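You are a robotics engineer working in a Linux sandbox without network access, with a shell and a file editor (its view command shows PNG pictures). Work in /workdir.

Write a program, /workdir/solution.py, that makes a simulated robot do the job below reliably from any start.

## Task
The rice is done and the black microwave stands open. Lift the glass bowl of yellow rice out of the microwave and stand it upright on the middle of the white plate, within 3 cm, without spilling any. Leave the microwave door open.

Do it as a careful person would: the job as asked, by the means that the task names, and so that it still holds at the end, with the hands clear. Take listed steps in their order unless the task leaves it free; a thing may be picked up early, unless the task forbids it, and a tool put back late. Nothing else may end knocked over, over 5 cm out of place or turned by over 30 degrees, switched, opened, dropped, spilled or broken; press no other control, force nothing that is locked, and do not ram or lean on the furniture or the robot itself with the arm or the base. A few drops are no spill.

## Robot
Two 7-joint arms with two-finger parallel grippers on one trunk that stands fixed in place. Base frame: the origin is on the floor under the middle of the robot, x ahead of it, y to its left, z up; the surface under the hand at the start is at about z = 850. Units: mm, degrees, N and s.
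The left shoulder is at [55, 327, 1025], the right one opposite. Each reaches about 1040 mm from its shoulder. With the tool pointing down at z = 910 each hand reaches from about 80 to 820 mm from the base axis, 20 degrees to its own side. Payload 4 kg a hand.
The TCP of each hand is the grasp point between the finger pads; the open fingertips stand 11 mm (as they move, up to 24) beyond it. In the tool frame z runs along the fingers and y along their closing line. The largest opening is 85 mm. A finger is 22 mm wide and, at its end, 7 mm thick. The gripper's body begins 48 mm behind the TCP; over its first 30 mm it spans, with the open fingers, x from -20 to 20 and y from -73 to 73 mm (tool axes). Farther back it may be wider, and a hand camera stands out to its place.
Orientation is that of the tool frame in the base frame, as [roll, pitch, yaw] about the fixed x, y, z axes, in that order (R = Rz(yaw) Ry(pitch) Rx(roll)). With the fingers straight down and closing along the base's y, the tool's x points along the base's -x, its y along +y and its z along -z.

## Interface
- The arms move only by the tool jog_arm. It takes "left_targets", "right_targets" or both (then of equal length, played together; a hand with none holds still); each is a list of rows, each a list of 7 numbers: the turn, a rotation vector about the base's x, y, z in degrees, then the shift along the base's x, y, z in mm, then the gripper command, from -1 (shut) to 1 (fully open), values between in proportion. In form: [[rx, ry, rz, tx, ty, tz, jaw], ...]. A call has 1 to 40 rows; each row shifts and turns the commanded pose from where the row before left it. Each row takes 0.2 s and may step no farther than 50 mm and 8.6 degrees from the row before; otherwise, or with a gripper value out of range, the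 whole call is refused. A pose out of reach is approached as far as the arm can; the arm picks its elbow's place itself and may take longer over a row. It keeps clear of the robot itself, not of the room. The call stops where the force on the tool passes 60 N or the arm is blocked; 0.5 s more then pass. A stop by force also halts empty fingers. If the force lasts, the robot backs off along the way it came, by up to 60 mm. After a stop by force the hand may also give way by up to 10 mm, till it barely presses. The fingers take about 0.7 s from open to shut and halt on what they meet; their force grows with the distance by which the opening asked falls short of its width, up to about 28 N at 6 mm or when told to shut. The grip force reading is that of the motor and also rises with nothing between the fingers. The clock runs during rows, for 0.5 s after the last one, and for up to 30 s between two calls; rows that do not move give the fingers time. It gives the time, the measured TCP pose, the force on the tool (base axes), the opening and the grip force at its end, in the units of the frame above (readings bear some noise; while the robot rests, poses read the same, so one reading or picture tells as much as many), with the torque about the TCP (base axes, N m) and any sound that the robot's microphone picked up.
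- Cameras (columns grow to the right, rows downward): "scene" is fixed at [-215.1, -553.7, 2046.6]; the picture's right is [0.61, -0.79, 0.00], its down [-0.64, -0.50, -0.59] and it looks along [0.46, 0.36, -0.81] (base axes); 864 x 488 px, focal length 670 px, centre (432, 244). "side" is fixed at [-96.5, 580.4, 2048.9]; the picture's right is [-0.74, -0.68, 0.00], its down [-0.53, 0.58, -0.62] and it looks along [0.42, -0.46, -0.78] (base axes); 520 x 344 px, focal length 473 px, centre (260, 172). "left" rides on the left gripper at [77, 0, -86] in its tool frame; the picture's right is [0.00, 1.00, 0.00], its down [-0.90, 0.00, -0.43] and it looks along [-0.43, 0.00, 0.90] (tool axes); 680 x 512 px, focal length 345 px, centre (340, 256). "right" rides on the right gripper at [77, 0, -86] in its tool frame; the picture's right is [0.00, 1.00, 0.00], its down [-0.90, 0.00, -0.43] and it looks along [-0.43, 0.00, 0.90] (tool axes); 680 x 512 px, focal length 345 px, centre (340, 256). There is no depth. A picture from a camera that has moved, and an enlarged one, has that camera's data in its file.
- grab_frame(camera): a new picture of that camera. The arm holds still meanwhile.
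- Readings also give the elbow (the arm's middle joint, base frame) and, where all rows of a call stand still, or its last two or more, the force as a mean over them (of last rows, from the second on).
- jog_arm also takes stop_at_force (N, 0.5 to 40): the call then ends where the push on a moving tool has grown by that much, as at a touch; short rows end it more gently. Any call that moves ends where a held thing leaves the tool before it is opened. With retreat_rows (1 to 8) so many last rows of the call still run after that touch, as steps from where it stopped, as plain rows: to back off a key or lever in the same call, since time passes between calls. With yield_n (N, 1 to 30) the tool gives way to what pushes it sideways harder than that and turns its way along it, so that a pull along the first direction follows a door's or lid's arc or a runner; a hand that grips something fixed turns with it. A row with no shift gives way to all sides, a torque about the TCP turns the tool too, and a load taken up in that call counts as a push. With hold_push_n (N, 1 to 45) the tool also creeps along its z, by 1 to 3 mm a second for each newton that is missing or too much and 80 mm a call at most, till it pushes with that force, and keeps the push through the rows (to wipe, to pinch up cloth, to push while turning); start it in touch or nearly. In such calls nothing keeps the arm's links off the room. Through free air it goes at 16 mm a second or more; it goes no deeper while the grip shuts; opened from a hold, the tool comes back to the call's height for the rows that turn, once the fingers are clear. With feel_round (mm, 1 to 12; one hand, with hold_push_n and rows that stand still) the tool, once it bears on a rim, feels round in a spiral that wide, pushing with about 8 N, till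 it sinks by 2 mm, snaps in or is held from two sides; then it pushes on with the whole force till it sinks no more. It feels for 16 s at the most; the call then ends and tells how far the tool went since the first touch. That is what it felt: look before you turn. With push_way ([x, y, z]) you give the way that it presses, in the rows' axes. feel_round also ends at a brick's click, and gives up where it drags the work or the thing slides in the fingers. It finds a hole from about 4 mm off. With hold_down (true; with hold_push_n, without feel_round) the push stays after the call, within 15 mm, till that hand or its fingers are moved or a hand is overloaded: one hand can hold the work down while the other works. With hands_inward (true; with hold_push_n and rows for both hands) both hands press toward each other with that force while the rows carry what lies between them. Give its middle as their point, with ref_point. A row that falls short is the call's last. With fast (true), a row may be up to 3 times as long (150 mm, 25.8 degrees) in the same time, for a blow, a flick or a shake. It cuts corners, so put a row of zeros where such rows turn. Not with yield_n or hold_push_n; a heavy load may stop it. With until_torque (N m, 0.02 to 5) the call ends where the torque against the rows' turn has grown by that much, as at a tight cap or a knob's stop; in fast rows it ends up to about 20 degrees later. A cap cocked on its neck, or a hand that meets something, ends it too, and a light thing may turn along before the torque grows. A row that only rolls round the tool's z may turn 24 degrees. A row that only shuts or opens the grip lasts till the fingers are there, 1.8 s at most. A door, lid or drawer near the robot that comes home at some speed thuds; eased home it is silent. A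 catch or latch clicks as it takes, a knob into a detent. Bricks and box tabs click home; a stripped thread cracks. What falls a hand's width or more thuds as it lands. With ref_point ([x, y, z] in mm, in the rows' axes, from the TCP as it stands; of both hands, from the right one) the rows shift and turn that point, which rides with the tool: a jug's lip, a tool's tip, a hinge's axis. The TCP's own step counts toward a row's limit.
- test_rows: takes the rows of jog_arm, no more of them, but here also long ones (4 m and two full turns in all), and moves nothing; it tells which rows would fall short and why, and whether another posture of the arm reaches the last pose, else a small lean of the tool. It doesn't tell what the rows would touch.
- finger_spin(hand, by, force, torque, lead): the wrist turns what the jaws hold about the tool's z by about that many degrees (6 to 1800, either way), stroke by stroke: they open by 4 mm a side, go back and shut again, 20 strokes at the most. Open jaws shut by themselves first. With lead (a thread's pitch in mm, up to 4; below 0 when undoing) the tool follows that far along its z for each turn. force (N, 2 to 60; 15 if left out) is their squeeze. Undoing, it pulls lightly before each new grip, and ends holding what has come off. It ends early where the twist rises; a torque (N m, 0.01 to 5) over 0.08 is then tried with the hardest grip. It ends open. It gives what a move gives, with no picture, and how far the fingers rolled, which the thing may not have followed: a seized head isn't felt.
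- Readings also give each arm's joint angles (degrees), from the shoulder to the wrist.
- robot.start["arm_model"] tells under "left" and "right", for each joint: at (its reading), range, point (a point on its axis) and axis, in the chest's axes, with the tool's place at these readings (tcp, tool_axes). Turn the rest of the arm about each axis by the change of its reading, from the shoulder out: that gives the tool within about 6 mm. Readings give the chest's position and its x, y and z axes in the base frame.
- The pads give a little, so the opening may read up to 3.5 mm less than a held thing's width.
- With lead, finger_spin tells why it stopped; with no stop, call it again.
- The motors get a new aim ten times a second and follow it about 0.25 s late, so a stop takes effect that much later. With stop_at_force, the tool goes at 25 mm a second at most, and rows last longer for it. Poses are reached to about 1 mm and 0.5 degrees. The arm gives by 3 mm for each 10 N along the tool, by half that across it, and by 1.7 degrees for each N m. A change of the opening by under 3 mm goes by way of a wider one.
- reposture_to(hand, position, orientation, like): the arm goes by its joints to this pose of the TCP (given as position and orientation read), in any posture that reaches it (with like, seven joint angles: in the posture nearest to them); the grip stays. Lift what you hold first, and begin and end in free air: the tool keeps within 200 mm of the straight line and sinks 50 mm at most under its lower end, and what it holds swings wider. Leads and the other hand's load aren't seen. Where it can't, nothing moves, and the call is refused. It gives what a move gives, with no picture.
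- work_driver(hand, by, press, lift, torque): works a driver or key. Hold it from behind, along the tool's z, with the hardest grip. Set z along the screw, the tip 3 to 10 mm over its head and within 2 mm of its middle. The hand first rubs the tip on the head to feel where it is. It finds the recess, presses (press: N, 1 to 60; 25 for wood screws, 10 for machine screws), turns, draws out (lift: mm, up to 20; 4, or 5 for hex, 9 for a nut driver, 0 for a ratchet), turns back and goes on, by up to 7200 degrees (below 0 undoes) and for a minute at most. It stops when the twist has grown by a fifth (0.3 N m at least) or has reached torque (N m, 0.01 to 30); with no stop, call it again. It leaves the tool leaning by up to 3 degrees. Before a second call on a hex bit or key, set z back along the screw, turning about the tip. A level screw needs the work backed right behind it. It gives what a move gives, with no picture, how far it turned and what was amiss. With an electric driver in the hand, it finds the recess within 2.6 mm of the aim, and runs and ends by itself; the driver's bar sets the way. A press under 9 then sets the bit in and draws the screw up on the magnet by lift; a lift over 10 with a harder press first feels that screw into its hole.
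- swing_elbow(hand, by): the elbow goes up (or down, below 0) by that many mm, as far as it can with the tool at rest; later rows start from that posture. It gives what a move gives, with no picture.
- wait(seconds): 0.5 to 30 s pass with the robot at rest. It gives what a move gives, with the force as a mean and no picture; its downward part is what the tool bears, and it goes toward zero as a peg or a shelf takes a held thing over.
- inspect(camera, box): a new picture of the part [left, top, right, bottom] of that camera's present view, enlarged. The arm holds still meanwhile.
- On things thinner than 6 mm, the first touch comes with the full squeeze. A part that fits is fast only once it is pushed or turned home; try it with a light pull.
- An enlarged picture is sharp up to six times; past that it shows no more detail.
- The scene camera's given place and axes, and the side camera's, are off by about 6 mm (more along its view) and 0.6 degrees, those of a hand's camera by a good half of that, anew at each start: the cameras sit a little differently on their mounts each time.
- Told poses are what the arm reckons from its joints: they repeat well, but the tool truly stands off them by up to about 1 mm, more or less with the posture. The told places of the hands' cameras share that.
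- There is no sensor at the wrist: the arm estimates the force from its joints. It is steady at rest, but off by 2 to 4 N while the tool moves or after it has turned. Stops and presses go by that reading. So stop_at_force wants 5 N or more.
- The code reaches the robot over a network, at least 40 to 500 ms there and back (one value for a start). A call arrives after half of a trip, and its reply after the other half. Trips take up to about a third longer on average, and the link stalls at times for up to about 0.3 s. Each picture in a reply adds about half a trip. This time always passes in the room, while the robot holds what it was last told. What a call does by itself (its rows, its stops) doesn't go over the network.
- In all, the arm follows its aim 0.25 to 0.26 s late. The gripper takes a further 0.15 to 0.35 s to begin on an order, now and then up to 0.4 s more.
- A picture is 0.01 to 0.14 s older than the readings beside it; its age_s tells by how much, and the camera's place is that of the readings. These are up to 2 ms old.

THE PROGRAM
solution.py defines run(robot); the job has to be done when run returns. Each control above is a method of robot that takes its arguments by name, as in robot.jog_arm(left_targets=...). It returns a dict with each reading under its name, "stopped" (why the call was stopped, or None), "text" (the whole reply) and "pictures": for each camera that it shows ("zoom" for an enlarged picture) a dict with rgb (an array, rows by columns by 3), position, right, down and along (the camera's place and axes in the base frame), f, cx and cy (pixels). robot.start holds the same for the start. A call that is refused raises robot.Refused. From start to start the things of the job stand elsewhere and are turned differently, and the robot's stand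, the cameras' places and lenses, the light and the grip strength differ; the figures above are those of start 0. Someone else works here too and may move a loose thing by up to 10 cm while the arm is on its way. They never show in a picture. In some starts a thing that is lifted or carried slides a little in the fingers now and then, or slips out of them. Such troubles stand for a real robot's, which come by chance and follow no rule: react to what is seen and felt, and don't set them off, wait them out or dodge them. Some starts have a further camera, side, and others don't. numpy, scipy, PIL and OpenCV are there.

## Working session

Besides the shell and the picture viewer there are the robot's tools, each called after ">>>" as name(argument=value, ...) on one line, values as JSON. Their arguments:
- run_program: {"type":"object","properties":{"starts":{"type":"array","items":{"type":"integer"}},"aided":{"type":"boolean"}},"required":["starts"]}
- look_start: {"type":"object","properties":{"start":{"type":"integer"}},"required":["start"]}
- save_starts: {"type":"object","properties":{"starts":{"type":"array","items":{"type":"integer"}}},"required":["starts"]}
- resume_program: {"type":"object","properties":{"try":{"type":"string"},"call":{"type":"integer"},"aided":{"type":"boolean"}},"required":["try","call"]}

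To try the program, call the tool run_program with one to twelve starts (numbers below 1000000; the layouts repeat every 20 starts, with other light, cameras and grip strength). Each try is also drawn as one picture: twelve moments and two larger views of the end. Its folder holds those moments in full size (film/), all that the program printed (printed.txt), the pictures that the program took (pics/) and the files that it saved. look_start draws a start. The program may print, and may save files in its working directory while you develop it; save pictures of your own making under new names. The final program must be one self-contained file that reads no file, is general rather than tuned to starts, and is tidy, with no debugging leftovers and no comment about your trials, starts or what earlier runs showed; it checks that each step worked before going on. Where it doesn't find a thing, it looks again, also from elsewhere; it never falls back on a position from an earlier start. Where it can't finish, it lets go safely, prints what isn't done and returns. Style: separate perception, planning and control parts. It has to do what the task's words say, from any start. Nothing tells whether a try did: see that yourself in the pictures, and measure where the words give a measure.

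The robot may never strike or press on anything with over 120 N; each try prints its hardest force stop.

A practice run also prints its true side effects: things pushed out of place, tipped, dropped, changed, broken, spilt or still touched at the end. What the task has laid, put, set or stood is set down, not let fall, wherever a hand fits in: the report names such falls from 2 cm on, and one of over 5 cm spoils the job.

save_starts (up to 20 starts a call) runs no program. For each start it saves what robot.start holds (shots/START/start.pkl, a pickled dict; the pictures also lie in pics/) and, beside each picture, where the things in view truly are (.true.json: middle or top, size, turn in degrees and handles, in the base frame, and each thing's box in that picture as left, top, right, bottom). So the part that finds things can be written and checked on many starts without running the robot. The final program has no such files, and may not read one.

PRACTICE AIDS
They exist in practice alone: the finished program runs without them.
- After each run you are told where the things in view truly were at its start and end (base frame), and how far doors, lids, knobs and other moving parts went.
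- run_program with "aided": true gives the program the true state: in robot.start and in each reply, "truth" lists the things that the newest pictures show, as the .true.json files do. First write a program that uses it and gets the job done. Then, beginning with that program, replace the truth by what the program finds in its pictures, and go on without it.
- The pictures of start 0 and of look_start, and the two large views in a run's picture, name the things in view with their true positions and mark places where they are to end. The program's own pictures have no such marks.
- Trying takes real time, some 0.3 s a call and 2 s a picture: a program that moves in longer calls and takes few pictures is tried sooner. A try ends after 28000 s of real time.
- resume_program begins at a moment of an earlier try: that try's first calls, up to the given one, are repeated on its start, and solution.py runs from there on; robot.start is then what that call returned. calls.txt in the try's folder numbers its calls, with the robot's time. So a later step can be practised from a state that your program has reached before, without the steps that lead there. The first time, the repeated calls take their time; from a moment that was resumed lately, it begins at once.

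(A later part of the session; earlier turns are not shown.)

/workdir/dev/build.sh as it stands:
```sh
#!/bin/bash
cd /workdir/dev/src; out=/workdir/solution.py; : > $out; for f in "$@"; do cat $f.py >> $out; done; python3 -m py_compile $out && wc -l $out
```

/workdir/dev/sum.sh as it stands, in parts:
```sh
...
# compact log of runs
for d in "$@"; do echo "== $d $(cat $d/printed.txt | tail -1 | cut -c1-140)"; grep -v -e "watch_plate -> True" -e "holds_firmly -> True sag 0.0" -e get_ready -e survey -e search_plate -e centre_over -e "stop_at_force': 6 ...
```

View /workdir/dev/extra_72_84.png

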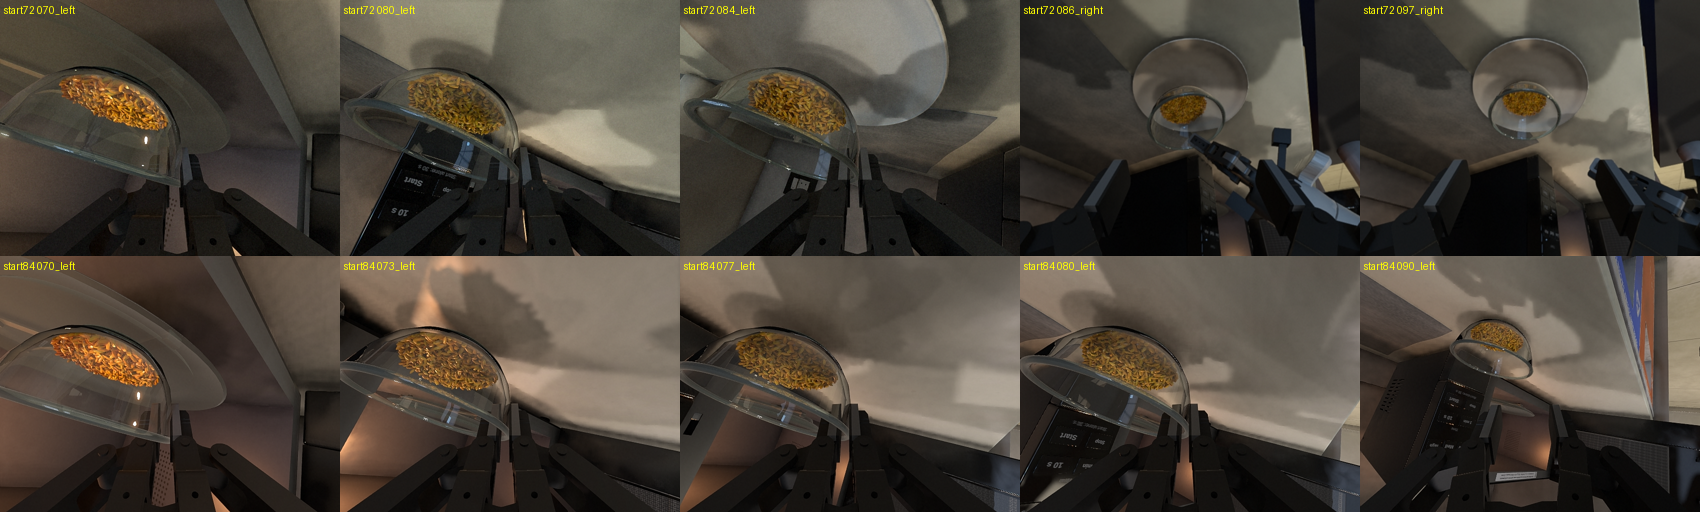

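>>> run_program(starts=[87], aided=true)

```text
start 87: the program ran to its end; ended at 123 s after 5 calls; force stops 0; side effects: none; picture: runs/033_start87/film.png
truly, at the start (base frame, mm): glass rice bowl middle [689.0, 243.0, 937.0], turned -90.0 degrees; side plate top [467.0, -177.0, 857.0], turned 179.0 degrees; microwave door middle [313.0, 468.0, 997.0], turned to 95.0 degrees (shut 0.0, open 100.0); side plate middle [467.0, -177.0, 861.0], turned 179.0 degrees; mug middle [500.0, -537.0, 899.0], turned -90.0 degrees; counter mat middle [676.0, -395.0, 851.0], its own corners [[475.0, -94.0, 851.0], [477.0, -689.0, 851.0], [879.0, -692.0, 851.0], [877.0, -96.0, 851.0]], 100% lying open; microwave high power button middle [495.0, -47.0, 1043.0], slid to -0.0 (shut 0.0, open 1.0); microwave 10 s button middle [495.0, -40.0, 994.0], slid to -0.0 (shut 0.0, open 1.0); microwave start button middle [495.0, -40.0, 961.0], slid to -0.0 (shut 0.0, open 1.0); microwave medium power button middle [495.0, -19.0, 1043.0], slid to -0.0 (shut 0.0, open 1.0); glass turntable middle [689.0, 243.0, 910.0], turned -90.0 degrees; microwave 1 min button middle [495.0, 2.0, 994.0], slid to -0.0 (shut 0.0, open 1.0); microwave stop button middle [495.0, 2.0, 961.0], slid to -0.0 (shut 0.0, open 1.0); turntable carrier middle [689.0, 243.0, 899.0], turned to -0.0 degrees (shut 0.0, open 90.0); microwave low power button middle [495.0, 9.0, 1043.0], slid to -0.0 (shut 0.0, open 1.0); microwave middle [681.0, 194.0, 990.0], turned -90.0 degrees
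truly, at the end (base frame, mm): glass rice bowl middle [689.0, 243.0, 937.0], turned -90.0 degrees; side plate top [467.0, -177.0, 857.0], turned 179.0 degrees; microwave door middle [313.0, 468.0, 997.0], turned to 95.0 degrees (shut 0.0, open 100.0); side plate middle [467.0, -177.0, 861.0], turned 179.0 degrees; mug middle [500.0, -537.0, 899.0], turned -90.0 degrees; counter mat middle [676.0, -395.0, 851.0], its own corners [[475.0, -94.0, 851.0], [477.0, -689.0, 851.0], [879.0, -692.0, 851.0], [877.0, -96.0, 851.0]], 100% lying open; microwave high power button middle [495.0, -47.0, 1043.0], slid to -0.0 (shut 0.0, open 1.0); microwave 10 s button middle [495.0, -40.0, 994.0], slid to -0.0 (shut 0.0, open 1.0); microwave start button middle [495.0, -40.0, 961.0], slid to -0.0 (shut 0.0, open 1.0); microwave medium power button middle [495.0, -19.0, 1043.0], slid to -0.0 (shut 0.0, open 1.0); glass turntable middle [689.0, 243.0, 910.0], turned -90.0 degrees; microwave 1 min button middle [495.0, 2.0, 994.0], slid to -0.0 (shut 0.0, open 1.0); microwave stop button middle [495.0, 2.0, 961.0], slid to -0.0 (shut 0.0, open 1.0); turntable carrier middle [689.0, 243.0, 899.0], turned to -0.0 degrees (shut 0.0, open 90.0); microwave low power button middle [495.0, 9.0, 1043.0], slid to -0.0 (shut 0.0, open 1.0); microwave middle [681.0, 194.0, 990.0], turned -90.0 degrees
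truly, parts that move: microwave door turns from 0 (shut) to 100 (open) degrees: 95 at the start, 95 to 95 on the way, 95 at the end; microwave high power button slides from 0 (shut) to 1 (open) mm: -0 at the start, -0 to -0 on the way, -0 at the end; microwave 10 s button slides from 0 (shut) to 1 (open) mm: -0 at the start, -0 to -0 on the way, -0 at the end; microwave start button slides from 0 (shut) to 1 (open) mm: -0 at the start, -0 to -0 on the way, -0 at the end; microwave medium power button slides from 0 (shut) to 1 (open) mm: -0 at the start, -0 to -0 on the way, -0 at the end; microwave 1 min button slides from 0 (shut) to 1 (open) mm: -0 at the start, -0 to -0 on the way, -0 at the end; microwave stop button slides from 0 (shut) to 1 (open) mm: -0 at the start, -0 to -0 on the way, -0 at the end; turntable carrier turns from 0 (shut) to 90 (open) degrees: -0 at the start, -0 to -0 on the way, -0 at the end
start [{'name': 'microwave start button', 'centre': [495.0, -40.0, 961.0], 'handles': [[493.0, -40.0, 961.0]], 'moves': 'slides', 'axis': [1.0, 0.0, 0.0], 'now': -0.0, 'shut_open': [0.0, 1.0]}, {'name': 'microwave', 'centre': [681.0, 194.0, 990.0], 'size': [517.0, 374.0, 280.0], 'yaw': -90.0, 'tilt': 0, 'foot_top_z': [850.0, 1130.0]}]
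end [{'name': 'microwave start button', 'centre': [495.0, -40.0, 961.0], 'handles': [[493.0, -40.0, 961.0]], 'moves': 'slides', 'axis': [1.0, 0.0, 0.0], 'now': -0.0, 'shut_open': [0.0, 1.0]}, {'name': 'microwave', 'centre': [681.0, 194.0, 990.0], 'size': [517.0, 374.0, 280.0], 'yaw': -90.0, 'tilt': 0, 'foot_top_z': [850.0, 1130.0]}]
```

```bash
cd /workdir; cp dev/final_031.py solution.py; cmp solution.py runs/032_start89/solution.py && echo restored
```

```text
restored
```

```bash
cd /workdir; cat > dev/src/x_force.py <<'E'


import sys as _sys
_run = run
def run(robot):
    log = []; seen = {}
    def note(r, what):
        x = ''
        for t in r.get('truth', []):
            if t['name'].startswith('microwave') and 'centre' in t:
                c = tuple(t['centre'])
                if seen.setdefault(t['name'], c) != c:
                    x += f" {t['name'][10:]}:{np.array(c) - seen[t['name']]}"; seen[t['name']] = c
        if 'left_ft_force' in r and what != 'grab':
            log.append(f"{r['t']:.1f} {what} p{np.round(r['left_position'])} f{np.round(r['left_ft_force'])} {(r.get('stopped') or '')[:30]}{x}")
        elif x: log.append('   grab' + x)
    note(robot.start, 'start')
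    class R:
        def __getattr__(s, n): return getattr(robot, n)
        def grab_frame(s, camera):
            r = robot.grab_frame(camera=camera); note(r, 'grab'); return r
        def jog_arm(s, **k):
            r = robot.jog_arm(**k)
            note(r, '/'.join(_sys._getframe(i).f_code.co_name for i in (2, 3)))
            note(robot.grab_frame(camera='scene'), 'grab')
            return r
    try: _run(R())
    finally: open('log.txt', 'w').write('\n'.join(log) + '\n')
E
dev/build.sh a_head b_see c_plan c_plan2 d_control e_job x_force
```

```text
1243 /workdir/solution.py
```

>>> run_program(starts=[87,82], aided=true)

```text
start 87: the program ran to its end; ended at 134 s after 114 calls; force stops 0; side effects: none; picture: runs/034_start87/film.png
truly, at the start (base frame, mm): glass rice bowl middle [689.0, 243.0, 937.0], turned -90.0 degrees; side plate top [467.0, -177.0, 857.0], turned 179.0 degrees; microwave door middle [313.0, 468.0, 997.0], turned to 95.0 degrees (shut 0.0, open 100.0); side plate middle [467.0, -177.0, 861.0], turned 179.0 degrees; mug middle [500.0, -537.0, 899.0], turned -90.0 degrees; counter mat middle [676.0, -395.0, 851.0], its own corners [[475.0, -94.0, 851.0], [477.0, -689.0, 851.0], [879.0, -692.0, 851.0], [877.0, -96.0, 851.0]], 100% lying open; microwave high power button middle [495.0, -47.0, 1043.0], slid to -0.0 (shut 0.0, open 1.0); microwave 10 s button middle [495.0, -40.0, 994.0], slid to -0.0 (shut 0.0, open 1.0); microwave start button middle [495.0, -40.0, 961.0], slid to -0.0 (shut 0.0, open 1.0); microwave medium power button middle [495.0, -19.0, 1043.0], slid to -0.0 (shut 0.0, open 1.0); glass turntable middle [689.0, 243.0, 910.0], turned -90.0 degrees; microwave 1 min button middle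 [495.0, 2.0, 994.0], slid to -0.0 (shut 0.0, open 1.0); microwave stop button middle [495.0, 2.0, 961.0], slid to -0.0 (shut 0.0, open 1.0); turntable carrier middle [689.0, 243.0, 899.0], turned to -0.0 degrees (shut 0.0, open 90.0); microwave low power button middle [495.0, 9.0, 1043.0], slid to -0.0 (shut 0.0, open 1.0); microwave middle [681.0, 194.0, 990.0], turned -90.0 degrees
truly, at the end (base frame, mm): glass rice bowl middle [466.0, -178.0, 885.0], turned -110.0 degrees; side plate top [467.0, -177.0, 857.0], turned 179.0 degrees; microwave 10 s button middle [495.0, -39.0, 994.0], slid to -0.0 (shut 0.0, open 1.0); microwave start button middle [495.0, -39.0, 961.0], slid to -0.0 (shut 0.0, open 1.0); microwave high power button middle [495.0, -46.0, 1043.0], slid to -0.0 (shut 0.0, open 1.0); microwave medium power button middle [495.0, -18.0, 1043.0], slid to -0.0 (shut 0.0, open 1.0); microwave 1 min button middle [495.0, 3.0, 994.0], slid to -0.0 (shut 0.0, open 1.0); microwave stop button middle [495.0, 3.0, 961.0], slid to -0.0 (shut 0.0, open 1.0); microwave low power button middle [495.0, 10.0, 1043.0], slid to -0.0 (shut 0.0, open 1.0); side plate middle [467.0, -177.0, 861.0], turned 179.0 degrees; mug middle [500.0, -537.0, 899.0], turned -90.0 degrees; counter mat middle [676.0, -395.0, 851.0], its own corners [[475.0, -94.0, 851.0], [477.0, -689.0, 851.0], [879.0, -692.0, 851.0], [877.0, -96.0, 851.0]], 100% lying open; microwave middle [681.0, 195.0, 990.0], turned -90.0 degrees
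truly, parts that move: microwave door turns from 0 (shut) to 100 (open) degrees: 95 at the start, 95 to 95 on the way, 95 at the end; microwave high power button slides from 0 (shut) to 1 (open) mm: -0 at the start, -0 to -0 on the way, -0 at the end; microwave 10 s button slides from 0 (shut) to 1 (open) mm: -0 at the start, -0 to -0 on the way, -0 at the end; microwave start button slides from 0 (shut) to 1 (open) mm: -0 at the start, -0 to -0 on the way, -0 at the end; microwave medium power button slides from 0 (shut) to 1 (open) mm: -0 at the start, -0 to -0 on the way, -0 at the end; microwave 1 min button slides from 0 (shut) to 1 (open) mm: -0 at the start, -0 to -0 on the way, -0 at the end; microwave stop button slides from 0 (shut) to 1 (open) mm: -0 at the start, -0 to -0 on the way, -0 at the end; turntable carrier turns from 0 (shut) to 90 (open) degrees: -0 at the start, -0 to 3.5 on the way, 2.7 at the end
Done: the bowl stands on the plate, 3 mm from its middle.

start 82: the program ran to its end; ended at 113 s after 111 calls; force stops 0; side effects: none; picture: runs/034_start82/film.png
truly, at the start (base frame, mm): glass rice bowl middle [739.0, 243.0, 937.0], turned -90.0 degrees; side plate top [370.0, -350.0, 856.0], turned 92.0 degrees; microwave door middle [363.0, 468.0, 997.0], turned to 95.0 degrees (shut 0.0, open 100.0); microwave high power button middle [545.0, -47.0, 1043.0], slid to -0.0 (shut 0.0, open 1.0); glass turntable middle [739.0, 243.0, 910.0], turned -90.0 degrees; turntable carrier middle [739.0, 243.0, 899.0], turned to -0.0 degrees (shut 0.0, open 90.0); microwave medium power button middle [545.0, -19.0, 1043.0], slid to -0.0 (shut 0.0, open 1.0); microwave 10 s button middle [545.0, -40.0, 994.0], slid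 to -0.0 (shut 0.0, open 1.0); microwave low power button middle [545.0, 9.0, 1043.0], slid to -0.0 (shut 0.0, open 1.0); microwave start button middle [545.0, -40.0, 961.0], slid to -0.0 (shut 0.0, open 1.0); microwave 1 min button middle [545.0, 2.0, 994.0], slid to -0.0 (shut 0.0, open 1.0); microwave stop button middle [545.0, 2.0, 961.0], slid to -0.0 (shut 0.0, open 1.0); microwave middle [731.0, 194.0, 990.0], turned -90.0 degrees; side plate middle [370.0, -350.0, 860.0], turned 92.0 degrees
truly, at the end (base frame, mm): glass rice bowl middle [369.0, -351.0, 884.0], turned -137.0 degrees; side plate top [370.0, -350.0, 856.0], turned 91.0 degrees; side plate middle [370.0, -350.0, 860.0], turned 91.0 degrees; mug middle [551.0, -537.0, 899.0], turned -90.0 degrees; microwave high power button middle [545.0, -47.0, 1043.0], slid to -0.0 (shut 0.0, open 1.0); microwave 10 s button middle [545.0, -40.0, 994.0], slid to -0.0 (shut 0.0, open 1.0); microwave start button middle [545.0, -40.0, 961.0], slid to -0.0 (shut 0.0, open 1.0); microwave medium power button middle [545.0, -19.0, 1043.0], slid to -0.0 (shut 0.0, open 1.0); microwave 1 min button middle [545.0, 2.0, 994.0], slid to -0.0 (shut 0.0, open 1.0); microwave stop button middle [545.0, 2.0, 961.0], slid to -0.0 (shut 0.0, open 1.0); microwave low power button middle [545.0, 9.0, 1043.0], slid to -0.0 (shut 0.0, open 1.0); counter mat middle [726.0, -394.0, 851.0], its own corners [[525.0, -93.0, 851.0], [527.0, -689.0, 851.0], [929.0, -692.0, 851.0], [927.0, -96.0, 851.0]], 100% lying open
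truly, parts that move: microwave door turns from 0 (shut) to 100 (open) degrees: 95 at the start, 95 to 95 on the way, 95 at the end; microwave high power button slides from 0 (shut) to 1 (open) mm: -0 at the start, -0 to -0 on the way, -0 at the end; turntable carrier turns from 0 (shut) to 90 (open) degrees: -0 at the start, -0.2 to 0.8 on the way, -0.2 at the end; microwave medium power button slides from 0 (shut) to 1 (open) mm: -0 at the start, -0 to -0 on the way, -0 at the end; microwave 10 s button slides from 0 (shut) to 1 (open) mm: -0 at the start, -0 to -0 on the way, -0 at the end; microwave low power button slides from 0 (shut) to 1 (open) mm: -0 at the start, -0 to -0 on the way, -0 at the end; microwave start button slides from 0 (shut) to 1 (open) mm: -0 at the start, -0 to -0 on the way, -0 at the end; microwave 1 min button slides from 0 (shut) to 1 (open) mm: -0 at the start, -0 to -0 on the way, -0 at the end
Done: the bowl stands on the plate, 1 mm from its middle.
```

```bash
cd /workdir; cp dev/final_031.py solution.py; for s in 87 82; do echo == $s; cut -c1-170 runs/034_start$s/log.txt | sed 's/\. */ /g'; done
```

```text
== 87
0 0 start p[374 336 983 ] f[0 0 0 ] 
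38 4 play/move p[ 399 180 1070 ] f[-1 1 1 ] 
42 2 play/move p[ 400 181 1070 ] f[1 1 0 ] 
45 9 play/move p[ 400 181 1070 ] f[-1 1 1 ] 
48 6 play/set_gap p[ 400 181 1070 ] f[-1 1 1 ] 
52 5 play/move p[407 197 989 ] f[-1 1 0 ] 
55 7 play/move p[538 249 991 ] f[-1 1 1 ] 
60 6 play/move p[619 279 989 ] f[1 1 1 ] 
64 2 play/move p[660 294 968 ] f[ 1 0 -0 ] 
66 3 play/set_gap p[660 293 968 ] f[ 1 -0 -0 ] 
68 5 play/set_gap p[660 293 968 ] f[ 1 -1 -0 ]  :[0 1 0 ] high power button:[0 1 0 ] 10 s button:[0 1 0 ] medium power button:[0 1 0 ] start button:[0 1 0 ]
69 8 play/move p[660 294 974 ] f[-1 -2 -3 ] 
72 3 play/move p[576 273 975 ] f[-1 -2 -2 ] 
74 5 play/move p[575 272 973 ] f[1 2 1 ] stopped in row 5 (left hand): 
76 4 play/move p[576 272 973 ] f[ 1 -0 0 ] stopped in row 4 (left hand): 
78 2 play/move p[576 272 973 ] f[-0 -0 1 ] stopped in row 4 (left hand): 
80 6 play/set_gap p[576 274 972 ] f[-1 0 -0 ] 
84 8 play/move p[402 186 989 ] f[-2 -1 -1 ] 
86 8 play/set_gap p[402 187 990 ] f[-2 -1 0 ] 
89 4 play/move p[409 169 992 ] f[-1 1 -0 ] 
92 0 play/move p[484 212 992 ] f[-1 -1 -0 ] 
96 5 play/move p[554 250 992 ] f[-2 1 2 ] 
100 3 play/move p[592 274 962 ] f[ 2 -1 -1 ] 
102 5 play/set_gap p[592 274 962 ] f[ 3 -1 -2 ] 
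104 8 play/set_gap p[592 274 962 ] f[ 4 -1 1 ] 
106 2 play/move p[593 274 967 ] f[ 2 -0 -2 ] 
109 8 play/move p[399 164 921 ] f[ 3 -1 -2 ] 
113 1 play/move p[353 87 921 ] f[ 1 1 -2 ] 
115 5 play/move p[358 35 940 ] f[ 2 -0 -3 ] 
120 0 play/move p[ 470 -117 940 ] f[ 2 1 -2 ] 
122 1 play/move p[ 469 -123 939 ] f[ 3 1 -3 ] 
123 7 play/move p[ 470 -123 923 ] f[ 2 1 -2 ] 
126 5 play/move p[ 469 -123 912 ] f[0 1 0 ] stopped in row 9 (left hand): 
128 7 play/set_gap p[ 468 -123 911 ] f[ 0 2 -1 ] 
131 7 play/move p[383 -93 992 ] f[-0 1 -3 ] 
133 4 play/set_gap p[383 -94 991 ] f[-0 2 -2 ] 
== 82
0 0 start p[500 335 984 ] f[0 0 0 ] 
29 5 play/move p[ 400 180 1069 ] f[-1 0 0 ] 
32 9 play/move p[ 400 180 1069 ] f[-2 0 -1 ] 
35 6 play/move p[ 400 180 1070 ] f[-2 0 -0 ] 
38 1 play/set_gap p[ 400 180 1070 ] f[-2 0 0 ] 
41 7 play/move p[456 238 990 ] f[-2 -0 -1 ] 
44 3 play/move p[590 273 988 ] f[-2 0 -0 ] 
49 0 play/move p[681 290 990 ] f[-0 0 -0 ] 
52 2 play/move p[721 295 968 ] f[ 3 0 -2 ] 
54 1 play/set_gap p[722 296 968 ] f[ 2 -0 -2 ] 
56 0 play/set_gap p[721 296 968 ] f[ 1 0 -2 ]  stop button:[0 1 0 ] start button:[0 1 0 ]
57 1 play/move p[721 296 975 ] f[ 1 -1 -4 ]  stop button:[ 0 -1 0 ] start button:[ 0 -1 0 ]
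59 0 play/move p[630 274 975 ] f[-0 -0 -3 ] 
61 3 play/move p[630 273 968 ] f[ 1 -0 0 ] stopped in row 7 (left hand): 
63 4 play/set_gap p[630 273 968 ] f[ 2 0 -2 ] 
67 1 play/move p[467 204 989 ] f[ 0 2 -1 ] 
68 6 play/set_gap p[468 204 989 ] f[ 0 2 -1 ] 
71 2 play/move p[456 146 993 ] f[-0 1 -0 ] 
73 4 play/move p[520 190 993 ] f[-0 1 -1 ] 
77 6 play/move p[586 238 992 ] f[-1 1 1 ] 
81 2 play/move p[621 259 960 ] f[-0 -2 1 ] 
83 3 play/set_gap p[621 260 960 ] f[ 1 -2 1 ] 
85 2 play/set_gap p[621 260 962 ] f[1 1 4 ] 
86 3 play/move p[621 261 964 ] f[ 1 -2 -3 ] 
89 2 play/move p[446 138 920 ] f[ 1 -1 -2 ] 
91 7 play/move p[393 79 918 ] f[ 1 -2 -2 ] 
94 3 play/move p[380 -32 919 ] f[ 2 -1 -3 ] 
96 5 play/move p[ 380 -106 931 ] f[ 2 -2 -2 ] 
100 5 play/move p[ 387 -294 937 ] f[ 4 -3 -1 ] 
102 1 play/move p[ 380 -298 937 ] f[ 3 -2 -2 ] 
103 4 play/move p[ 380 -298 920 ] f[ 4 -2 -2 ] 
106 2 play/move p[ 381 -299 908 ] f[-1 1 1 ] stopped in row 10 (left hand):
108 0 play/set_gap p[ 381 -299 909 ] f[-1 -0 0 ] 
111 0 play/move p[ 306 -248 993 ] f[ 1 -1 0 ] 
112 5 play/set_gap p[ 306 -248 992 ] f[ 2 -0 0 ] 
```

```bash
cd /workdir; cmp solution.py runs/032_start89/solution.py && echo "same as the tested file"; grep -n -i "start [0-9]\|trial\|debug\|truth\|pickle" solution.py
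```

```text
same as the tested file
```

>>> run_program(starts=[90,91,92,93,94])

```text
start 90: the program ran to its end; ended at 155 s after 82 calls; force stops 0; side effects: none; picture: runs/035_start90/film.png
truly, at the start (base frame, mm): glass rice bowl middle [789.0, 293.0, 937.0], turned -90.0 degrees; side plate top [543.0, -299.0, 857.0], turned -79.0 degrees; microwave door middle [413.0, 518.0, 997.0], turned to 95.0 degrees (shut 0.0, open 100.0); microwave high power button middle [595.0, 3.0, 1043.0], slid to -0.0 (shut 0.0, open 1.0); microwave medium power button middle [595.0, 31.0, 1043.0], slid to -0.0 (shut 0.0, open 1.0); microwave low power button middle [595.0, 59.0, 1043.0], slid to -0.0 (shut 0.0, open 1.0); microwave 10 s button middle [595.0, 10.0, 994.0], slid to -0.0 (shut 0.0, open 1.0); microwave 1 min button middle [595.0, 52.0, 994.0], slid to -0.0 (shut 0.0, open 1.0); microwave start button middle [595.0, 10.0, 961.0], slid to -0.0 (shut 0.0, open 1.0); microwave stop button middle [595.0, 52.0, 961.0], slid to -0.0 (shut 0.0, open 1.0); taped paper notice middle [416.0, 8.0, 1671.0], its own corners [[421.0, 150.0, 1566.0], [421.0, -138.0, 1566.0], [421.0, -140.0, 1776.0], [421.0, 157.0, 1776.0]], 10% lying open
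truly, at the end (base frame, mm): glass rice bowl middle [544.0, -299.0, 885.0], turned -110.0 degrees; side plate top [543.0, -299.0, 857.0], turned -79.0 degrees; side plate middle [543.0, -299.0, 861.0], turned -79.0 degrees; mug middle [600.0, -488.0, 899.0], turned -90.0 degrees; microwave high power button middle [595.0, 3.0, 1043.0], slid to -0.0 (shut 0.0, open 1.0); microwave 10 s button middle [595.0, 10.0, 994.0], slid to -0.0 (shut 0.0, open 1.0); microwave start button middle [595.0, 10.0, 961.0], slid to -0.0 (shut 0.0, open 1.0); microwave medium power button middle [595.0, 31.0, 1043.0], slid to -0.0 (shut 0.0, open 1.0); microwave 1 min button middle [595.0, 52.0, 994.0], slid to -0.0 (shut 0.0, open 1.0); microwave stop button middle [595.0, 52.0, 961.0], slid to -0.0 (shut 0.0, open 1.0); microwave low power button middle [595.0, 59.0, 1043.0], slid to -0.0 (shut 0.0, open 1.0); counter mat middle [775.0, -345.0, 851.0], its own corners [[575.0, -44.0, 851.0], [577.0, -639.0, 851.0], [979.0, -642.0, 851.0], [977.0, -46.0, 851.0]], 100% lying open
truly, parts that move: microwave door turns from 0 (shut) to 100 (open) degrees: 95 at the start, 95 to 95 on the way, 95 at the end; microwave high power button slides from 0 (shut) to 1 (open) mm: -0 at the start, -0 to -0 on the way, -0 at the end; microwave medium power button slides from 0 (shut) to 1 (open) mm: -0 at the start, -0 to -0 on the way, -0 at the end; microwave low power button slides from 0 (shut) to 1 (open) mm: -0 at the start, -0 to -0 on the way, -0 at the end; microwave 10 s button slides from 0 (shut) to 1 (open) mm: -0 at the start, -0 to -0 on the way, -0 at the end; microwave 1 min button slides from 0 (shut) to 1 (open) mm: -0 at the start, -0 to -0 on the way, -0 at the end; microwave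 start button slides from 0 (shut) to 1 (open) mm: -0 at the start, -0 to -0 on the way, -0 at the end; microwave stop button slides from 0 (shut) to 1 (open) mm: -0 at the start, -0 to -0 on the way, -0 at the end
Done: the bowl stands on the plate, 1 mm from its middle.

start 91: the program ran to its end; ended at 122 s after 81 calls; force stops 0; side effects: none; picture: runs/035_start91/film.png
truly, at the start (base frame, mm): glass rice bowl middle [889.0, 193.0, 937.0], turned -90.0 degrees; side plate top [614.0, -354.0, 856.0], turned 7.0 degrees; microwave high power button middle [695.0, -97.0, 1043.0], slid to -0.0 (shut 0.0, open 1.0); microwave medium power button middle [695.0, -69.0, 1043.0], slid to -0.0 (shut 0.0, open 1.0); microwave 10 s button middle [695.0, -90.0, 994.0], slid to -0.0 (shut 0.0, open 1.0); microwave low power button middle [695.0, -41.0, 1043.0], slid to -0.0 (shut 0.0, open 1.0); microwave start button middle [695.0, -90.0, 961.0], slid to -0.0 (shut 0.0, open 1.0); microwave 1 min button middle [695.0, -48.0, 994.0], slid to -0.0 (shut 0.0, open 1.0); microwave door middle [513.0, 418.0, 997.0], turned to 95.0 degrees (shut 0.0, open 100.0); microwave stop button middle [695.0, -48.0, 961.0], slid to -0.0 (shut 0.0, open 1.0); side plate middle [614.0, -354.0, 860.0], turned 7.0 degrees
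truly, at the end (base frame, mm): glass rice bowl middle [613.0, -354.0, 884.0], turned -137.0 degrees; side plate top [614.0, -354.0, 856.0], turned 7.0 degrees; side plate middle [614.0, -354.0, 860.0], turned 7.0 degrees; microwave 10 s button middle [695.0, -89.0, 994.0], slid to -0.0 (shut 0.0, open 1.0); microwave high power button middle [695.0, -96.0, 1043.0], slid to -0.0 (shut 0.0, open 1.0); microwave start button middle [695.0, -89.0, 961.0], slid to -0.0 (shut 0.0, open 1.0); mug middle [701.0, -587.0, 899.0], turned -90.0 degrees; microwave medium power button middle [695.0, -68.0, 1043.0], slid to -0.0 (shut 0.0, open 1.0); microwave 1 min button middle [695.0, -47.0, 994.0], slid to -0.0 (shut 0.0, open 1.0); microwave stop button middle [695.0, -47.0, 961.0], slid to -0.0 (shut 0.0, open 1.0); microwave low power button middle [695.0, -40.0, 1043.0], slid to -0.0 (shut 0.0, open 1.0); counter mat middle [876.0, -444.0, 851.0], its own corners [[675.0, -143.0, 851.0], [677.0, -739.0, 851.0], [1079.0, -742.0, 851.0], [1077.0, -146.0, 851.0]], 100% lying open; torn sachet corner middle [438.0, -135.0, 639.0], turned -86.0 degrees
truly, parts that move: microwave high power button slides from 0 (shut) to 1 (open) mm: -0 at the start, -0 to -0 on the way, -0 at the end; microwave medium power button slides from 0 (shut) to 1 (open) mm: -0 at the start, -0 to -0 on the way, -0 at the end; microwave 10 s button slides from 0 (shut) to 1 (open) mm: -0 at the start, -0 to -0 on the way, -0 at the end; microwave low power button slides from 0 (shut) to 1 (open) mm: -0 at the start, -0 to -0 on the way, -0 at the end; microwave start button slides from 0 (shut) to 1 (open) mm: -0 at the start, -0 to -0 on the way, -0 at the end; microwave 1 min button slides from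 0 (shut) to 1 (open) mm: -0 at the start, -0 to -0 on the way, -0 at the end; microwave door turns from 0 (shut) to 100 (open) degrees: 95 at the start, 95 to 95 on the way, 95 at the end; microwave stop button slides from 0 (shut) to 1 (open) mm: -0 at the start, -0 to -0 on the way, -0 at the end
Done: the bowl stands on the plate, 1 mm from its middle.

start 92: the program ran to its end; ended at 114 s after 75 calls; force stops 0; side effects: none; picture: runs/035_start92/film.png
truly, at the start (base frame, mm): glass rice bowl middle [689.0, 193.0, 937.0], turned -90.0 degrees; side plate top [410.0, -298.0, 856.0], turned 54.0 degrees; side plate middle [410.0, -298.0, 860.0], turned 54.0 degrees; microwave door middle [313.0, 418.0, 997.0], turned to 95.0 degrees (shut 0.0, open 100.0); microwave 10 s button middle [495.0, -90.0, 994.0], slid to -0.0 (shut 0.0, open 1.0); counter mat middle [676.0, -444.0, 851.0], its own corners [[475.0, -143.0, 851.0], [477.0, -739.0, 851.0], [879.0, -742.0, 851.0], [877.0, -146.0, 851.0]], 100% lying open; microwave high power button middle [495.0, -97.0, 1043.0], slid to -0.0 (shut 0.0, open 1.0); microwave start button middle [495.0, -90.0, 961.0], slid to -0.0 (shut 0.0, open 1.0); mug middle [501.0, -587.0, 899.0], turned -90.0 degrees; microwave medium power button middle [495.0, -69.0, 1043.0], slid to -0.0 (shut 0.0, open 1.0); microwave 1 min button middle [495.0, -48.0, 994.0], slid to -0.0 (shut 0.0, open 1.0); microwave stop button middle [495.0, -48.0, 961.0], slid to -0.0 (shut 0.0, open 1.0); microwave low power button middle [495.0, -41.0, 1043.0], slid to -0.0 (shut 0.0, open 1.0); glass turntable middle [689.0, 193.0, 910.0], turned -90.0 degrees; turntable carrier middle [689.0, 193.0, 899.0], turned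 to -0.0 degrees (shut 0.0, open 90.0); microwave middle [681.0, 144.0, 990.0], turned -90.0 degrees
truly, at the end (base frame, mm): glass rice bowl middle [409.0, -299.0, 884.0], turned -139.0 degrees; side plate top [410.0, -298.0, 856.0], turned 54.0 degrees; side plate middle [410.0, -298.0, 860.0], turned 54.0 degrees; microwave 10 s button middle [495.0, -90.0, 994.0], slid to -0.0 (shut 0.0, open 1.0); microwave high power button middle [495.0, -97.0, 1043.0], slid to -0.0 (shut 0.0, open 1.0); microwave start button middle [495.0, -90.0, 961.0], slid to -0.0 (shut 0.0, open 1.0); microwave medium power button middle [495.0, -69.0, 1043.0], slid to -0.0 (shut 0.0, open 1.0); microwave 1 min button middle [495.0, -48.0, 994.0], slid to -0.0 (shut 0.0, open 1.0); microwave stop button middle [495.0, -48.0, 961.0], slid to -0.0 (shut 0.0, open 1.0); microwave low power button middle [495.0, -41.0, 1043.0], slid to -0.0 (shut 0.0, open 1.0); mug middle [501.0, -587.0, 899.0], turned -90.0 degrees; counter mat middle [676.0, -444.0, 851.0], its own corners [[475.0, -143.0, 851.0], [477.0, -739.0, 851.0], [879.0, -742.0, 851.0], [877.0, -146.0, 851.0]], 100% lying open
truly, parts that move: microwave door turns from 0 (shut) to 100 (open) degrees: 95 at the start, 95 to 95 on the way, 95 at the end; microwave 10 s button slides from 0 (shut) to 1 (open) mm: -0 at the start, -0 to -0 on the way, -0 at the end; microwave high power button slides from 0 (shut) to 1 (open) mm: -0 at the start, -0 to -0 on the way, -0 at the end; microwave start button slides from 0 (shut) to 1 (open) mm: -0 at the start, -0 to -0 on the way, -0 at the end; microwave medium power button slides from 0 (shut) to 1 (open) mm: -0 at the start, -0 to -0 on the way, -0 at the end; microwave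 1 min button slides from 0 (shut) to 1 (open) mm: -0 at the start, -0 to -0 on the way, -0 at the end; microwave stop button slides from 0 (shut) to 1 (open) mm: -0 at the start, -0 to -0 on the way, -0 at the end; microwave low power button slides from 0 (shut) to 1 (open) mm: -0 at the start, -0 to -0 on the way, -0 at the end
Done: the bowl stands on the plate, 2 mm from its middle.

start 93: the program ran to its end; ended at 123 s after 72 calls; force stops 0; side effects: none; picture: runs/035_start93/film.png
truly, at the start (base frame, mm): glass rice bowl middle [889.0, 193.0, 937.0], turned -90.0 degrees; side plate top [668.0, -304.0, 857.0], turned 115.0 degrees; microwave high power button middle [695.0, -97.0, 1043.0], slid to -0.0 (shut 0.0, open 1.0); microwave door middle [513.0, 418.0, 997.0], turned to 95.0 degrees (shut 0.0, open 100.0); microwave medium power button middle [695.0, -69.0, 1043.0], slid to -0.0 (shut 0.0, open 1.0); microwave low power button middle [695.0, -41.0, 1043.0], slid to -0.0 (shut 0.0, open 1.0); microwave 10 s button middle [695.0, -90.0, 994.0], slid to -0.0 (shut 0.0, open 1.0); microwave 1 min button middle [695.0, -48.0, 994.0], slid to -0.0 (shut 0.0, open 1.0); microwave start button middle [695.0, -90.0, 961.0], slid to -0.0 (shut 0.0, open 1.0); microwave stop button middle [695.0, -48.0, 961.0], slid to -0.0 (shut 0.0, open 1.0)
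truly, at the end (base frame, mm): glass rice bowl middle [677.0, -304.0, 886.0], turned -123.0 degrees; side plate top [669.0, -305.0, 857.0], turned 115.0 degrees; microwave 10 s button middle [695.0, -89.0, 994.0], slid to -0.0 (shut 0.0, open 1.0); side plate middle [669.0, -305.0, 861.0], turned 115.0 degrees; microwave high power button middle [695.0, -96.0, 1043.0], slid to -0.0 (shut 0.0, open 1.0); microwave start button middle [695.0, -89.0, 961.0], slid to -0.0 (shut 0.0, open 1.0); microwave medium power button middle [695.0, -68.0, 1043.0], slid to -0.0 (shut 0.0, open 1.0); microwave 1 min button middle [695.0, -47.0, 994.0], slid to -0.0 (shut 0.0, open 1.0); microwave stop button middle [695.0, -47.0, 961.0], slid to -0.0 (shut 0.0, open 1.0); microwave low power button middle [695.0, -40.0, 1043.0], slid to -0.0 (shut 0.0, open 1.0); mug middle [698.0, -588.0, 899.0], turned -90.0 degrees; counter mat middle [876.0, -444.0, 851.0], its own corners [[675.0, -143.0, 851.0], [677.0, -739.0, 851.0], [1079.0, -742.0, 851.0], [1077.0, -146.0, 851.0]], 100% lying open
truly, parts that move: microwave high power button slides from 0 (shut) to 1 (open) mm: -0 at the start, -0 to -0 on the way, -0 at the end; microwave door turns from 0 (shut) to 100 (open) degrees: 95 at the start, 95 to 95 on the way, 95 at the end; microwave medium power button slides from 0 (shut) to 1 (open) mm: -0 at the start, -0 to -0 on the way, -0 at the end; microwave low power button slides from 0 (shut) to 1 (open) mm: -0 at the start, -0 to -0 on the way, -0 at the end; microwave 10 s button slides from 0 (shut) to 1 (open) mm: -0 at the start, -0 to -0 on the way, -0 at the end; microwave 1 min button slides from 0 (shut) to 1 (open) mm: -0 at the start, -0 to -0 on the way, -0 at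 the end; microwave start button slides from 0 (shut) to 1 (open) mm: -0 at the start, -0 to -0 on the way, -0 at the end; microwave stop button slides from 0 (shut) to 1 (open) mm: -0 at the start, -0 to -0 on the way, -0 at the end
Done: the bowl stands on the plate, 8 mm from its middle.

start 94: the program ran to its end; ended at 132 s after 85 calls; force stops 0; side effects: none; picture: runs/035_start94/film.png
truly, at the start (base frame, mm): glass rice bowl middle [789.0, 193.0, 937.0], turned -90.0 degrees; side plate top [492.0, -297.0, 856.0], turned 95.0 degrees; microwave low power button middle [595.0, -41.0, 1043.0], slid to -0.0 (shut 0.0, open 1.0); microwave high power button middle [595.0, -97.0, 1043.0], slid to -0.0 (shut 0.0, open 1.0); microwave medium power button middle [595.0, -69.0, 1043.0], slid to -0.0 (shut 0.0, open 1.0); microwave 1 min button middle [595.0, -48.0, 994.0], slid to -0.0 (shut 0.0, open 1.0); microwave 10 s button middle [595.0, -90.0, 994.0], slid to -0.0 (shut 0.0, open 1.0); microwave stop button middle [595.0, -48.0, 961.0], slid to -0.0 (shut 0.0, open 1.0); microwave start button middle [595.0, -90.0, 961.0], slid to -0.0 (shut 0.0, open 1.0); microwave door middle [413.0, 418.0, 997.0], turned to 95.0 degrees (shut 0.0, open 100.0); side plate middle [492.0, -297.0, 860.0], turned 95.0 degrees
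truly, at the end (base frame, mm): glass rice bowl middle [489.0, -300.0, 884.0], turned -139.0 degrees; side plate top [492.0, -297.0, 856.0], turned 95.0 degrees; side plate middle [492.0, -297.0, 860.0], turned 95.0 degrees; microwave 10 s button middle [595.0, -90.0, 994.0], slid to -0.0 (shut 0.0, open 1.0); microwave high power button middle [595.0, -97.0, 1043.0], slid to -0.0 (shut 0.0, open 1.0); microwave start button middle [595.0, -90.0, 961.0], slid to -0.0 (shut 0.0, open 1.0); microwave medium power button middle [595.0, -69.0, 1043.0], slid to -0.0 (shut 0.0, open 1.0); microwave 1 min button middle [595.0, -48.0, 994.0], slid to -0.0 (shut 0.0, open 1.0); microwave stop button middle [595.0, -48.0, 961.0], slid to -0.0 (shut 0.0, open 1.0); microwave low power button middle [595.0, -41.0, 1043.0], slid to -0.0 (shut 0.0, open 1.0); mug middle [601.0, -587.0, 899.0], turned -90.0 degrees; counter mat middle [775.0, -445.0, 851.0], its own corners [[575.0, -144.0, 851.0], [577.0, -739.0, 851.0], [979.0, -742.0, 851.0], [977.0, -146.0, 851.0]], 100% lying open
truly, parts that move: microwave low power button slides from 0 (shut) to 1 (open) mm: -0 at the start, -0 to -0 on the way, -0 at the end; microwave high power button slides from 0 (shut) to 1 (open) mm: -0 at the start, -0 to -0 on the way, -0 at the end; microwave medium power button slides from 0 (shut) to 1 (open) mm: -0 at the start, -0 to -0 on the way, -0 at the end; microwave 1 min button slides from 0 (shut) to 1 (open) mm: -0 at the start, -0 to -0 on the way, -0 at the end; microwave 10 s button slides from 0 (shut) to 1 (open) mm: -0 at the start, -0 to -0 on the way, -0 at the end; microwave stop button slides from 0 (shut) to 1 (open) mm: -0 at the start, -0 to -0 on the way, -0 at the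 end; microwave start button slides from 0 (shut) to 1 (open) mm: -0 at the start, -0 to -0 on the way, -0 at the end; microwave door turns from 0 (shut) to 100 (open) degrees: 95 at the start, 95 to 95 on the way, 95 at the end
Done: the bowl stands on the plate, 4 mm from its middle.
```

View /workdir/runs/035_start93/film.png

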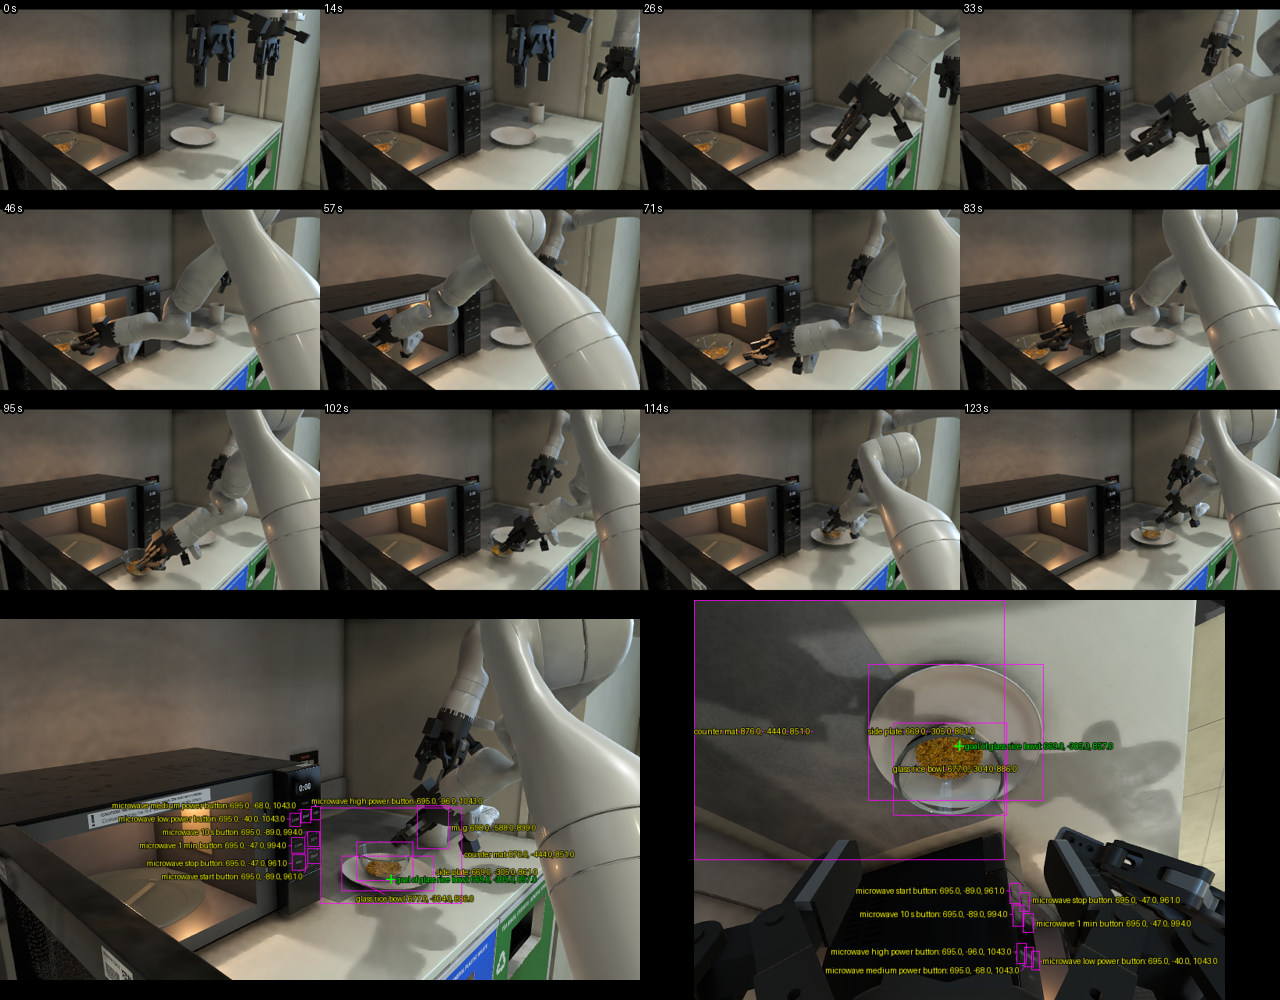

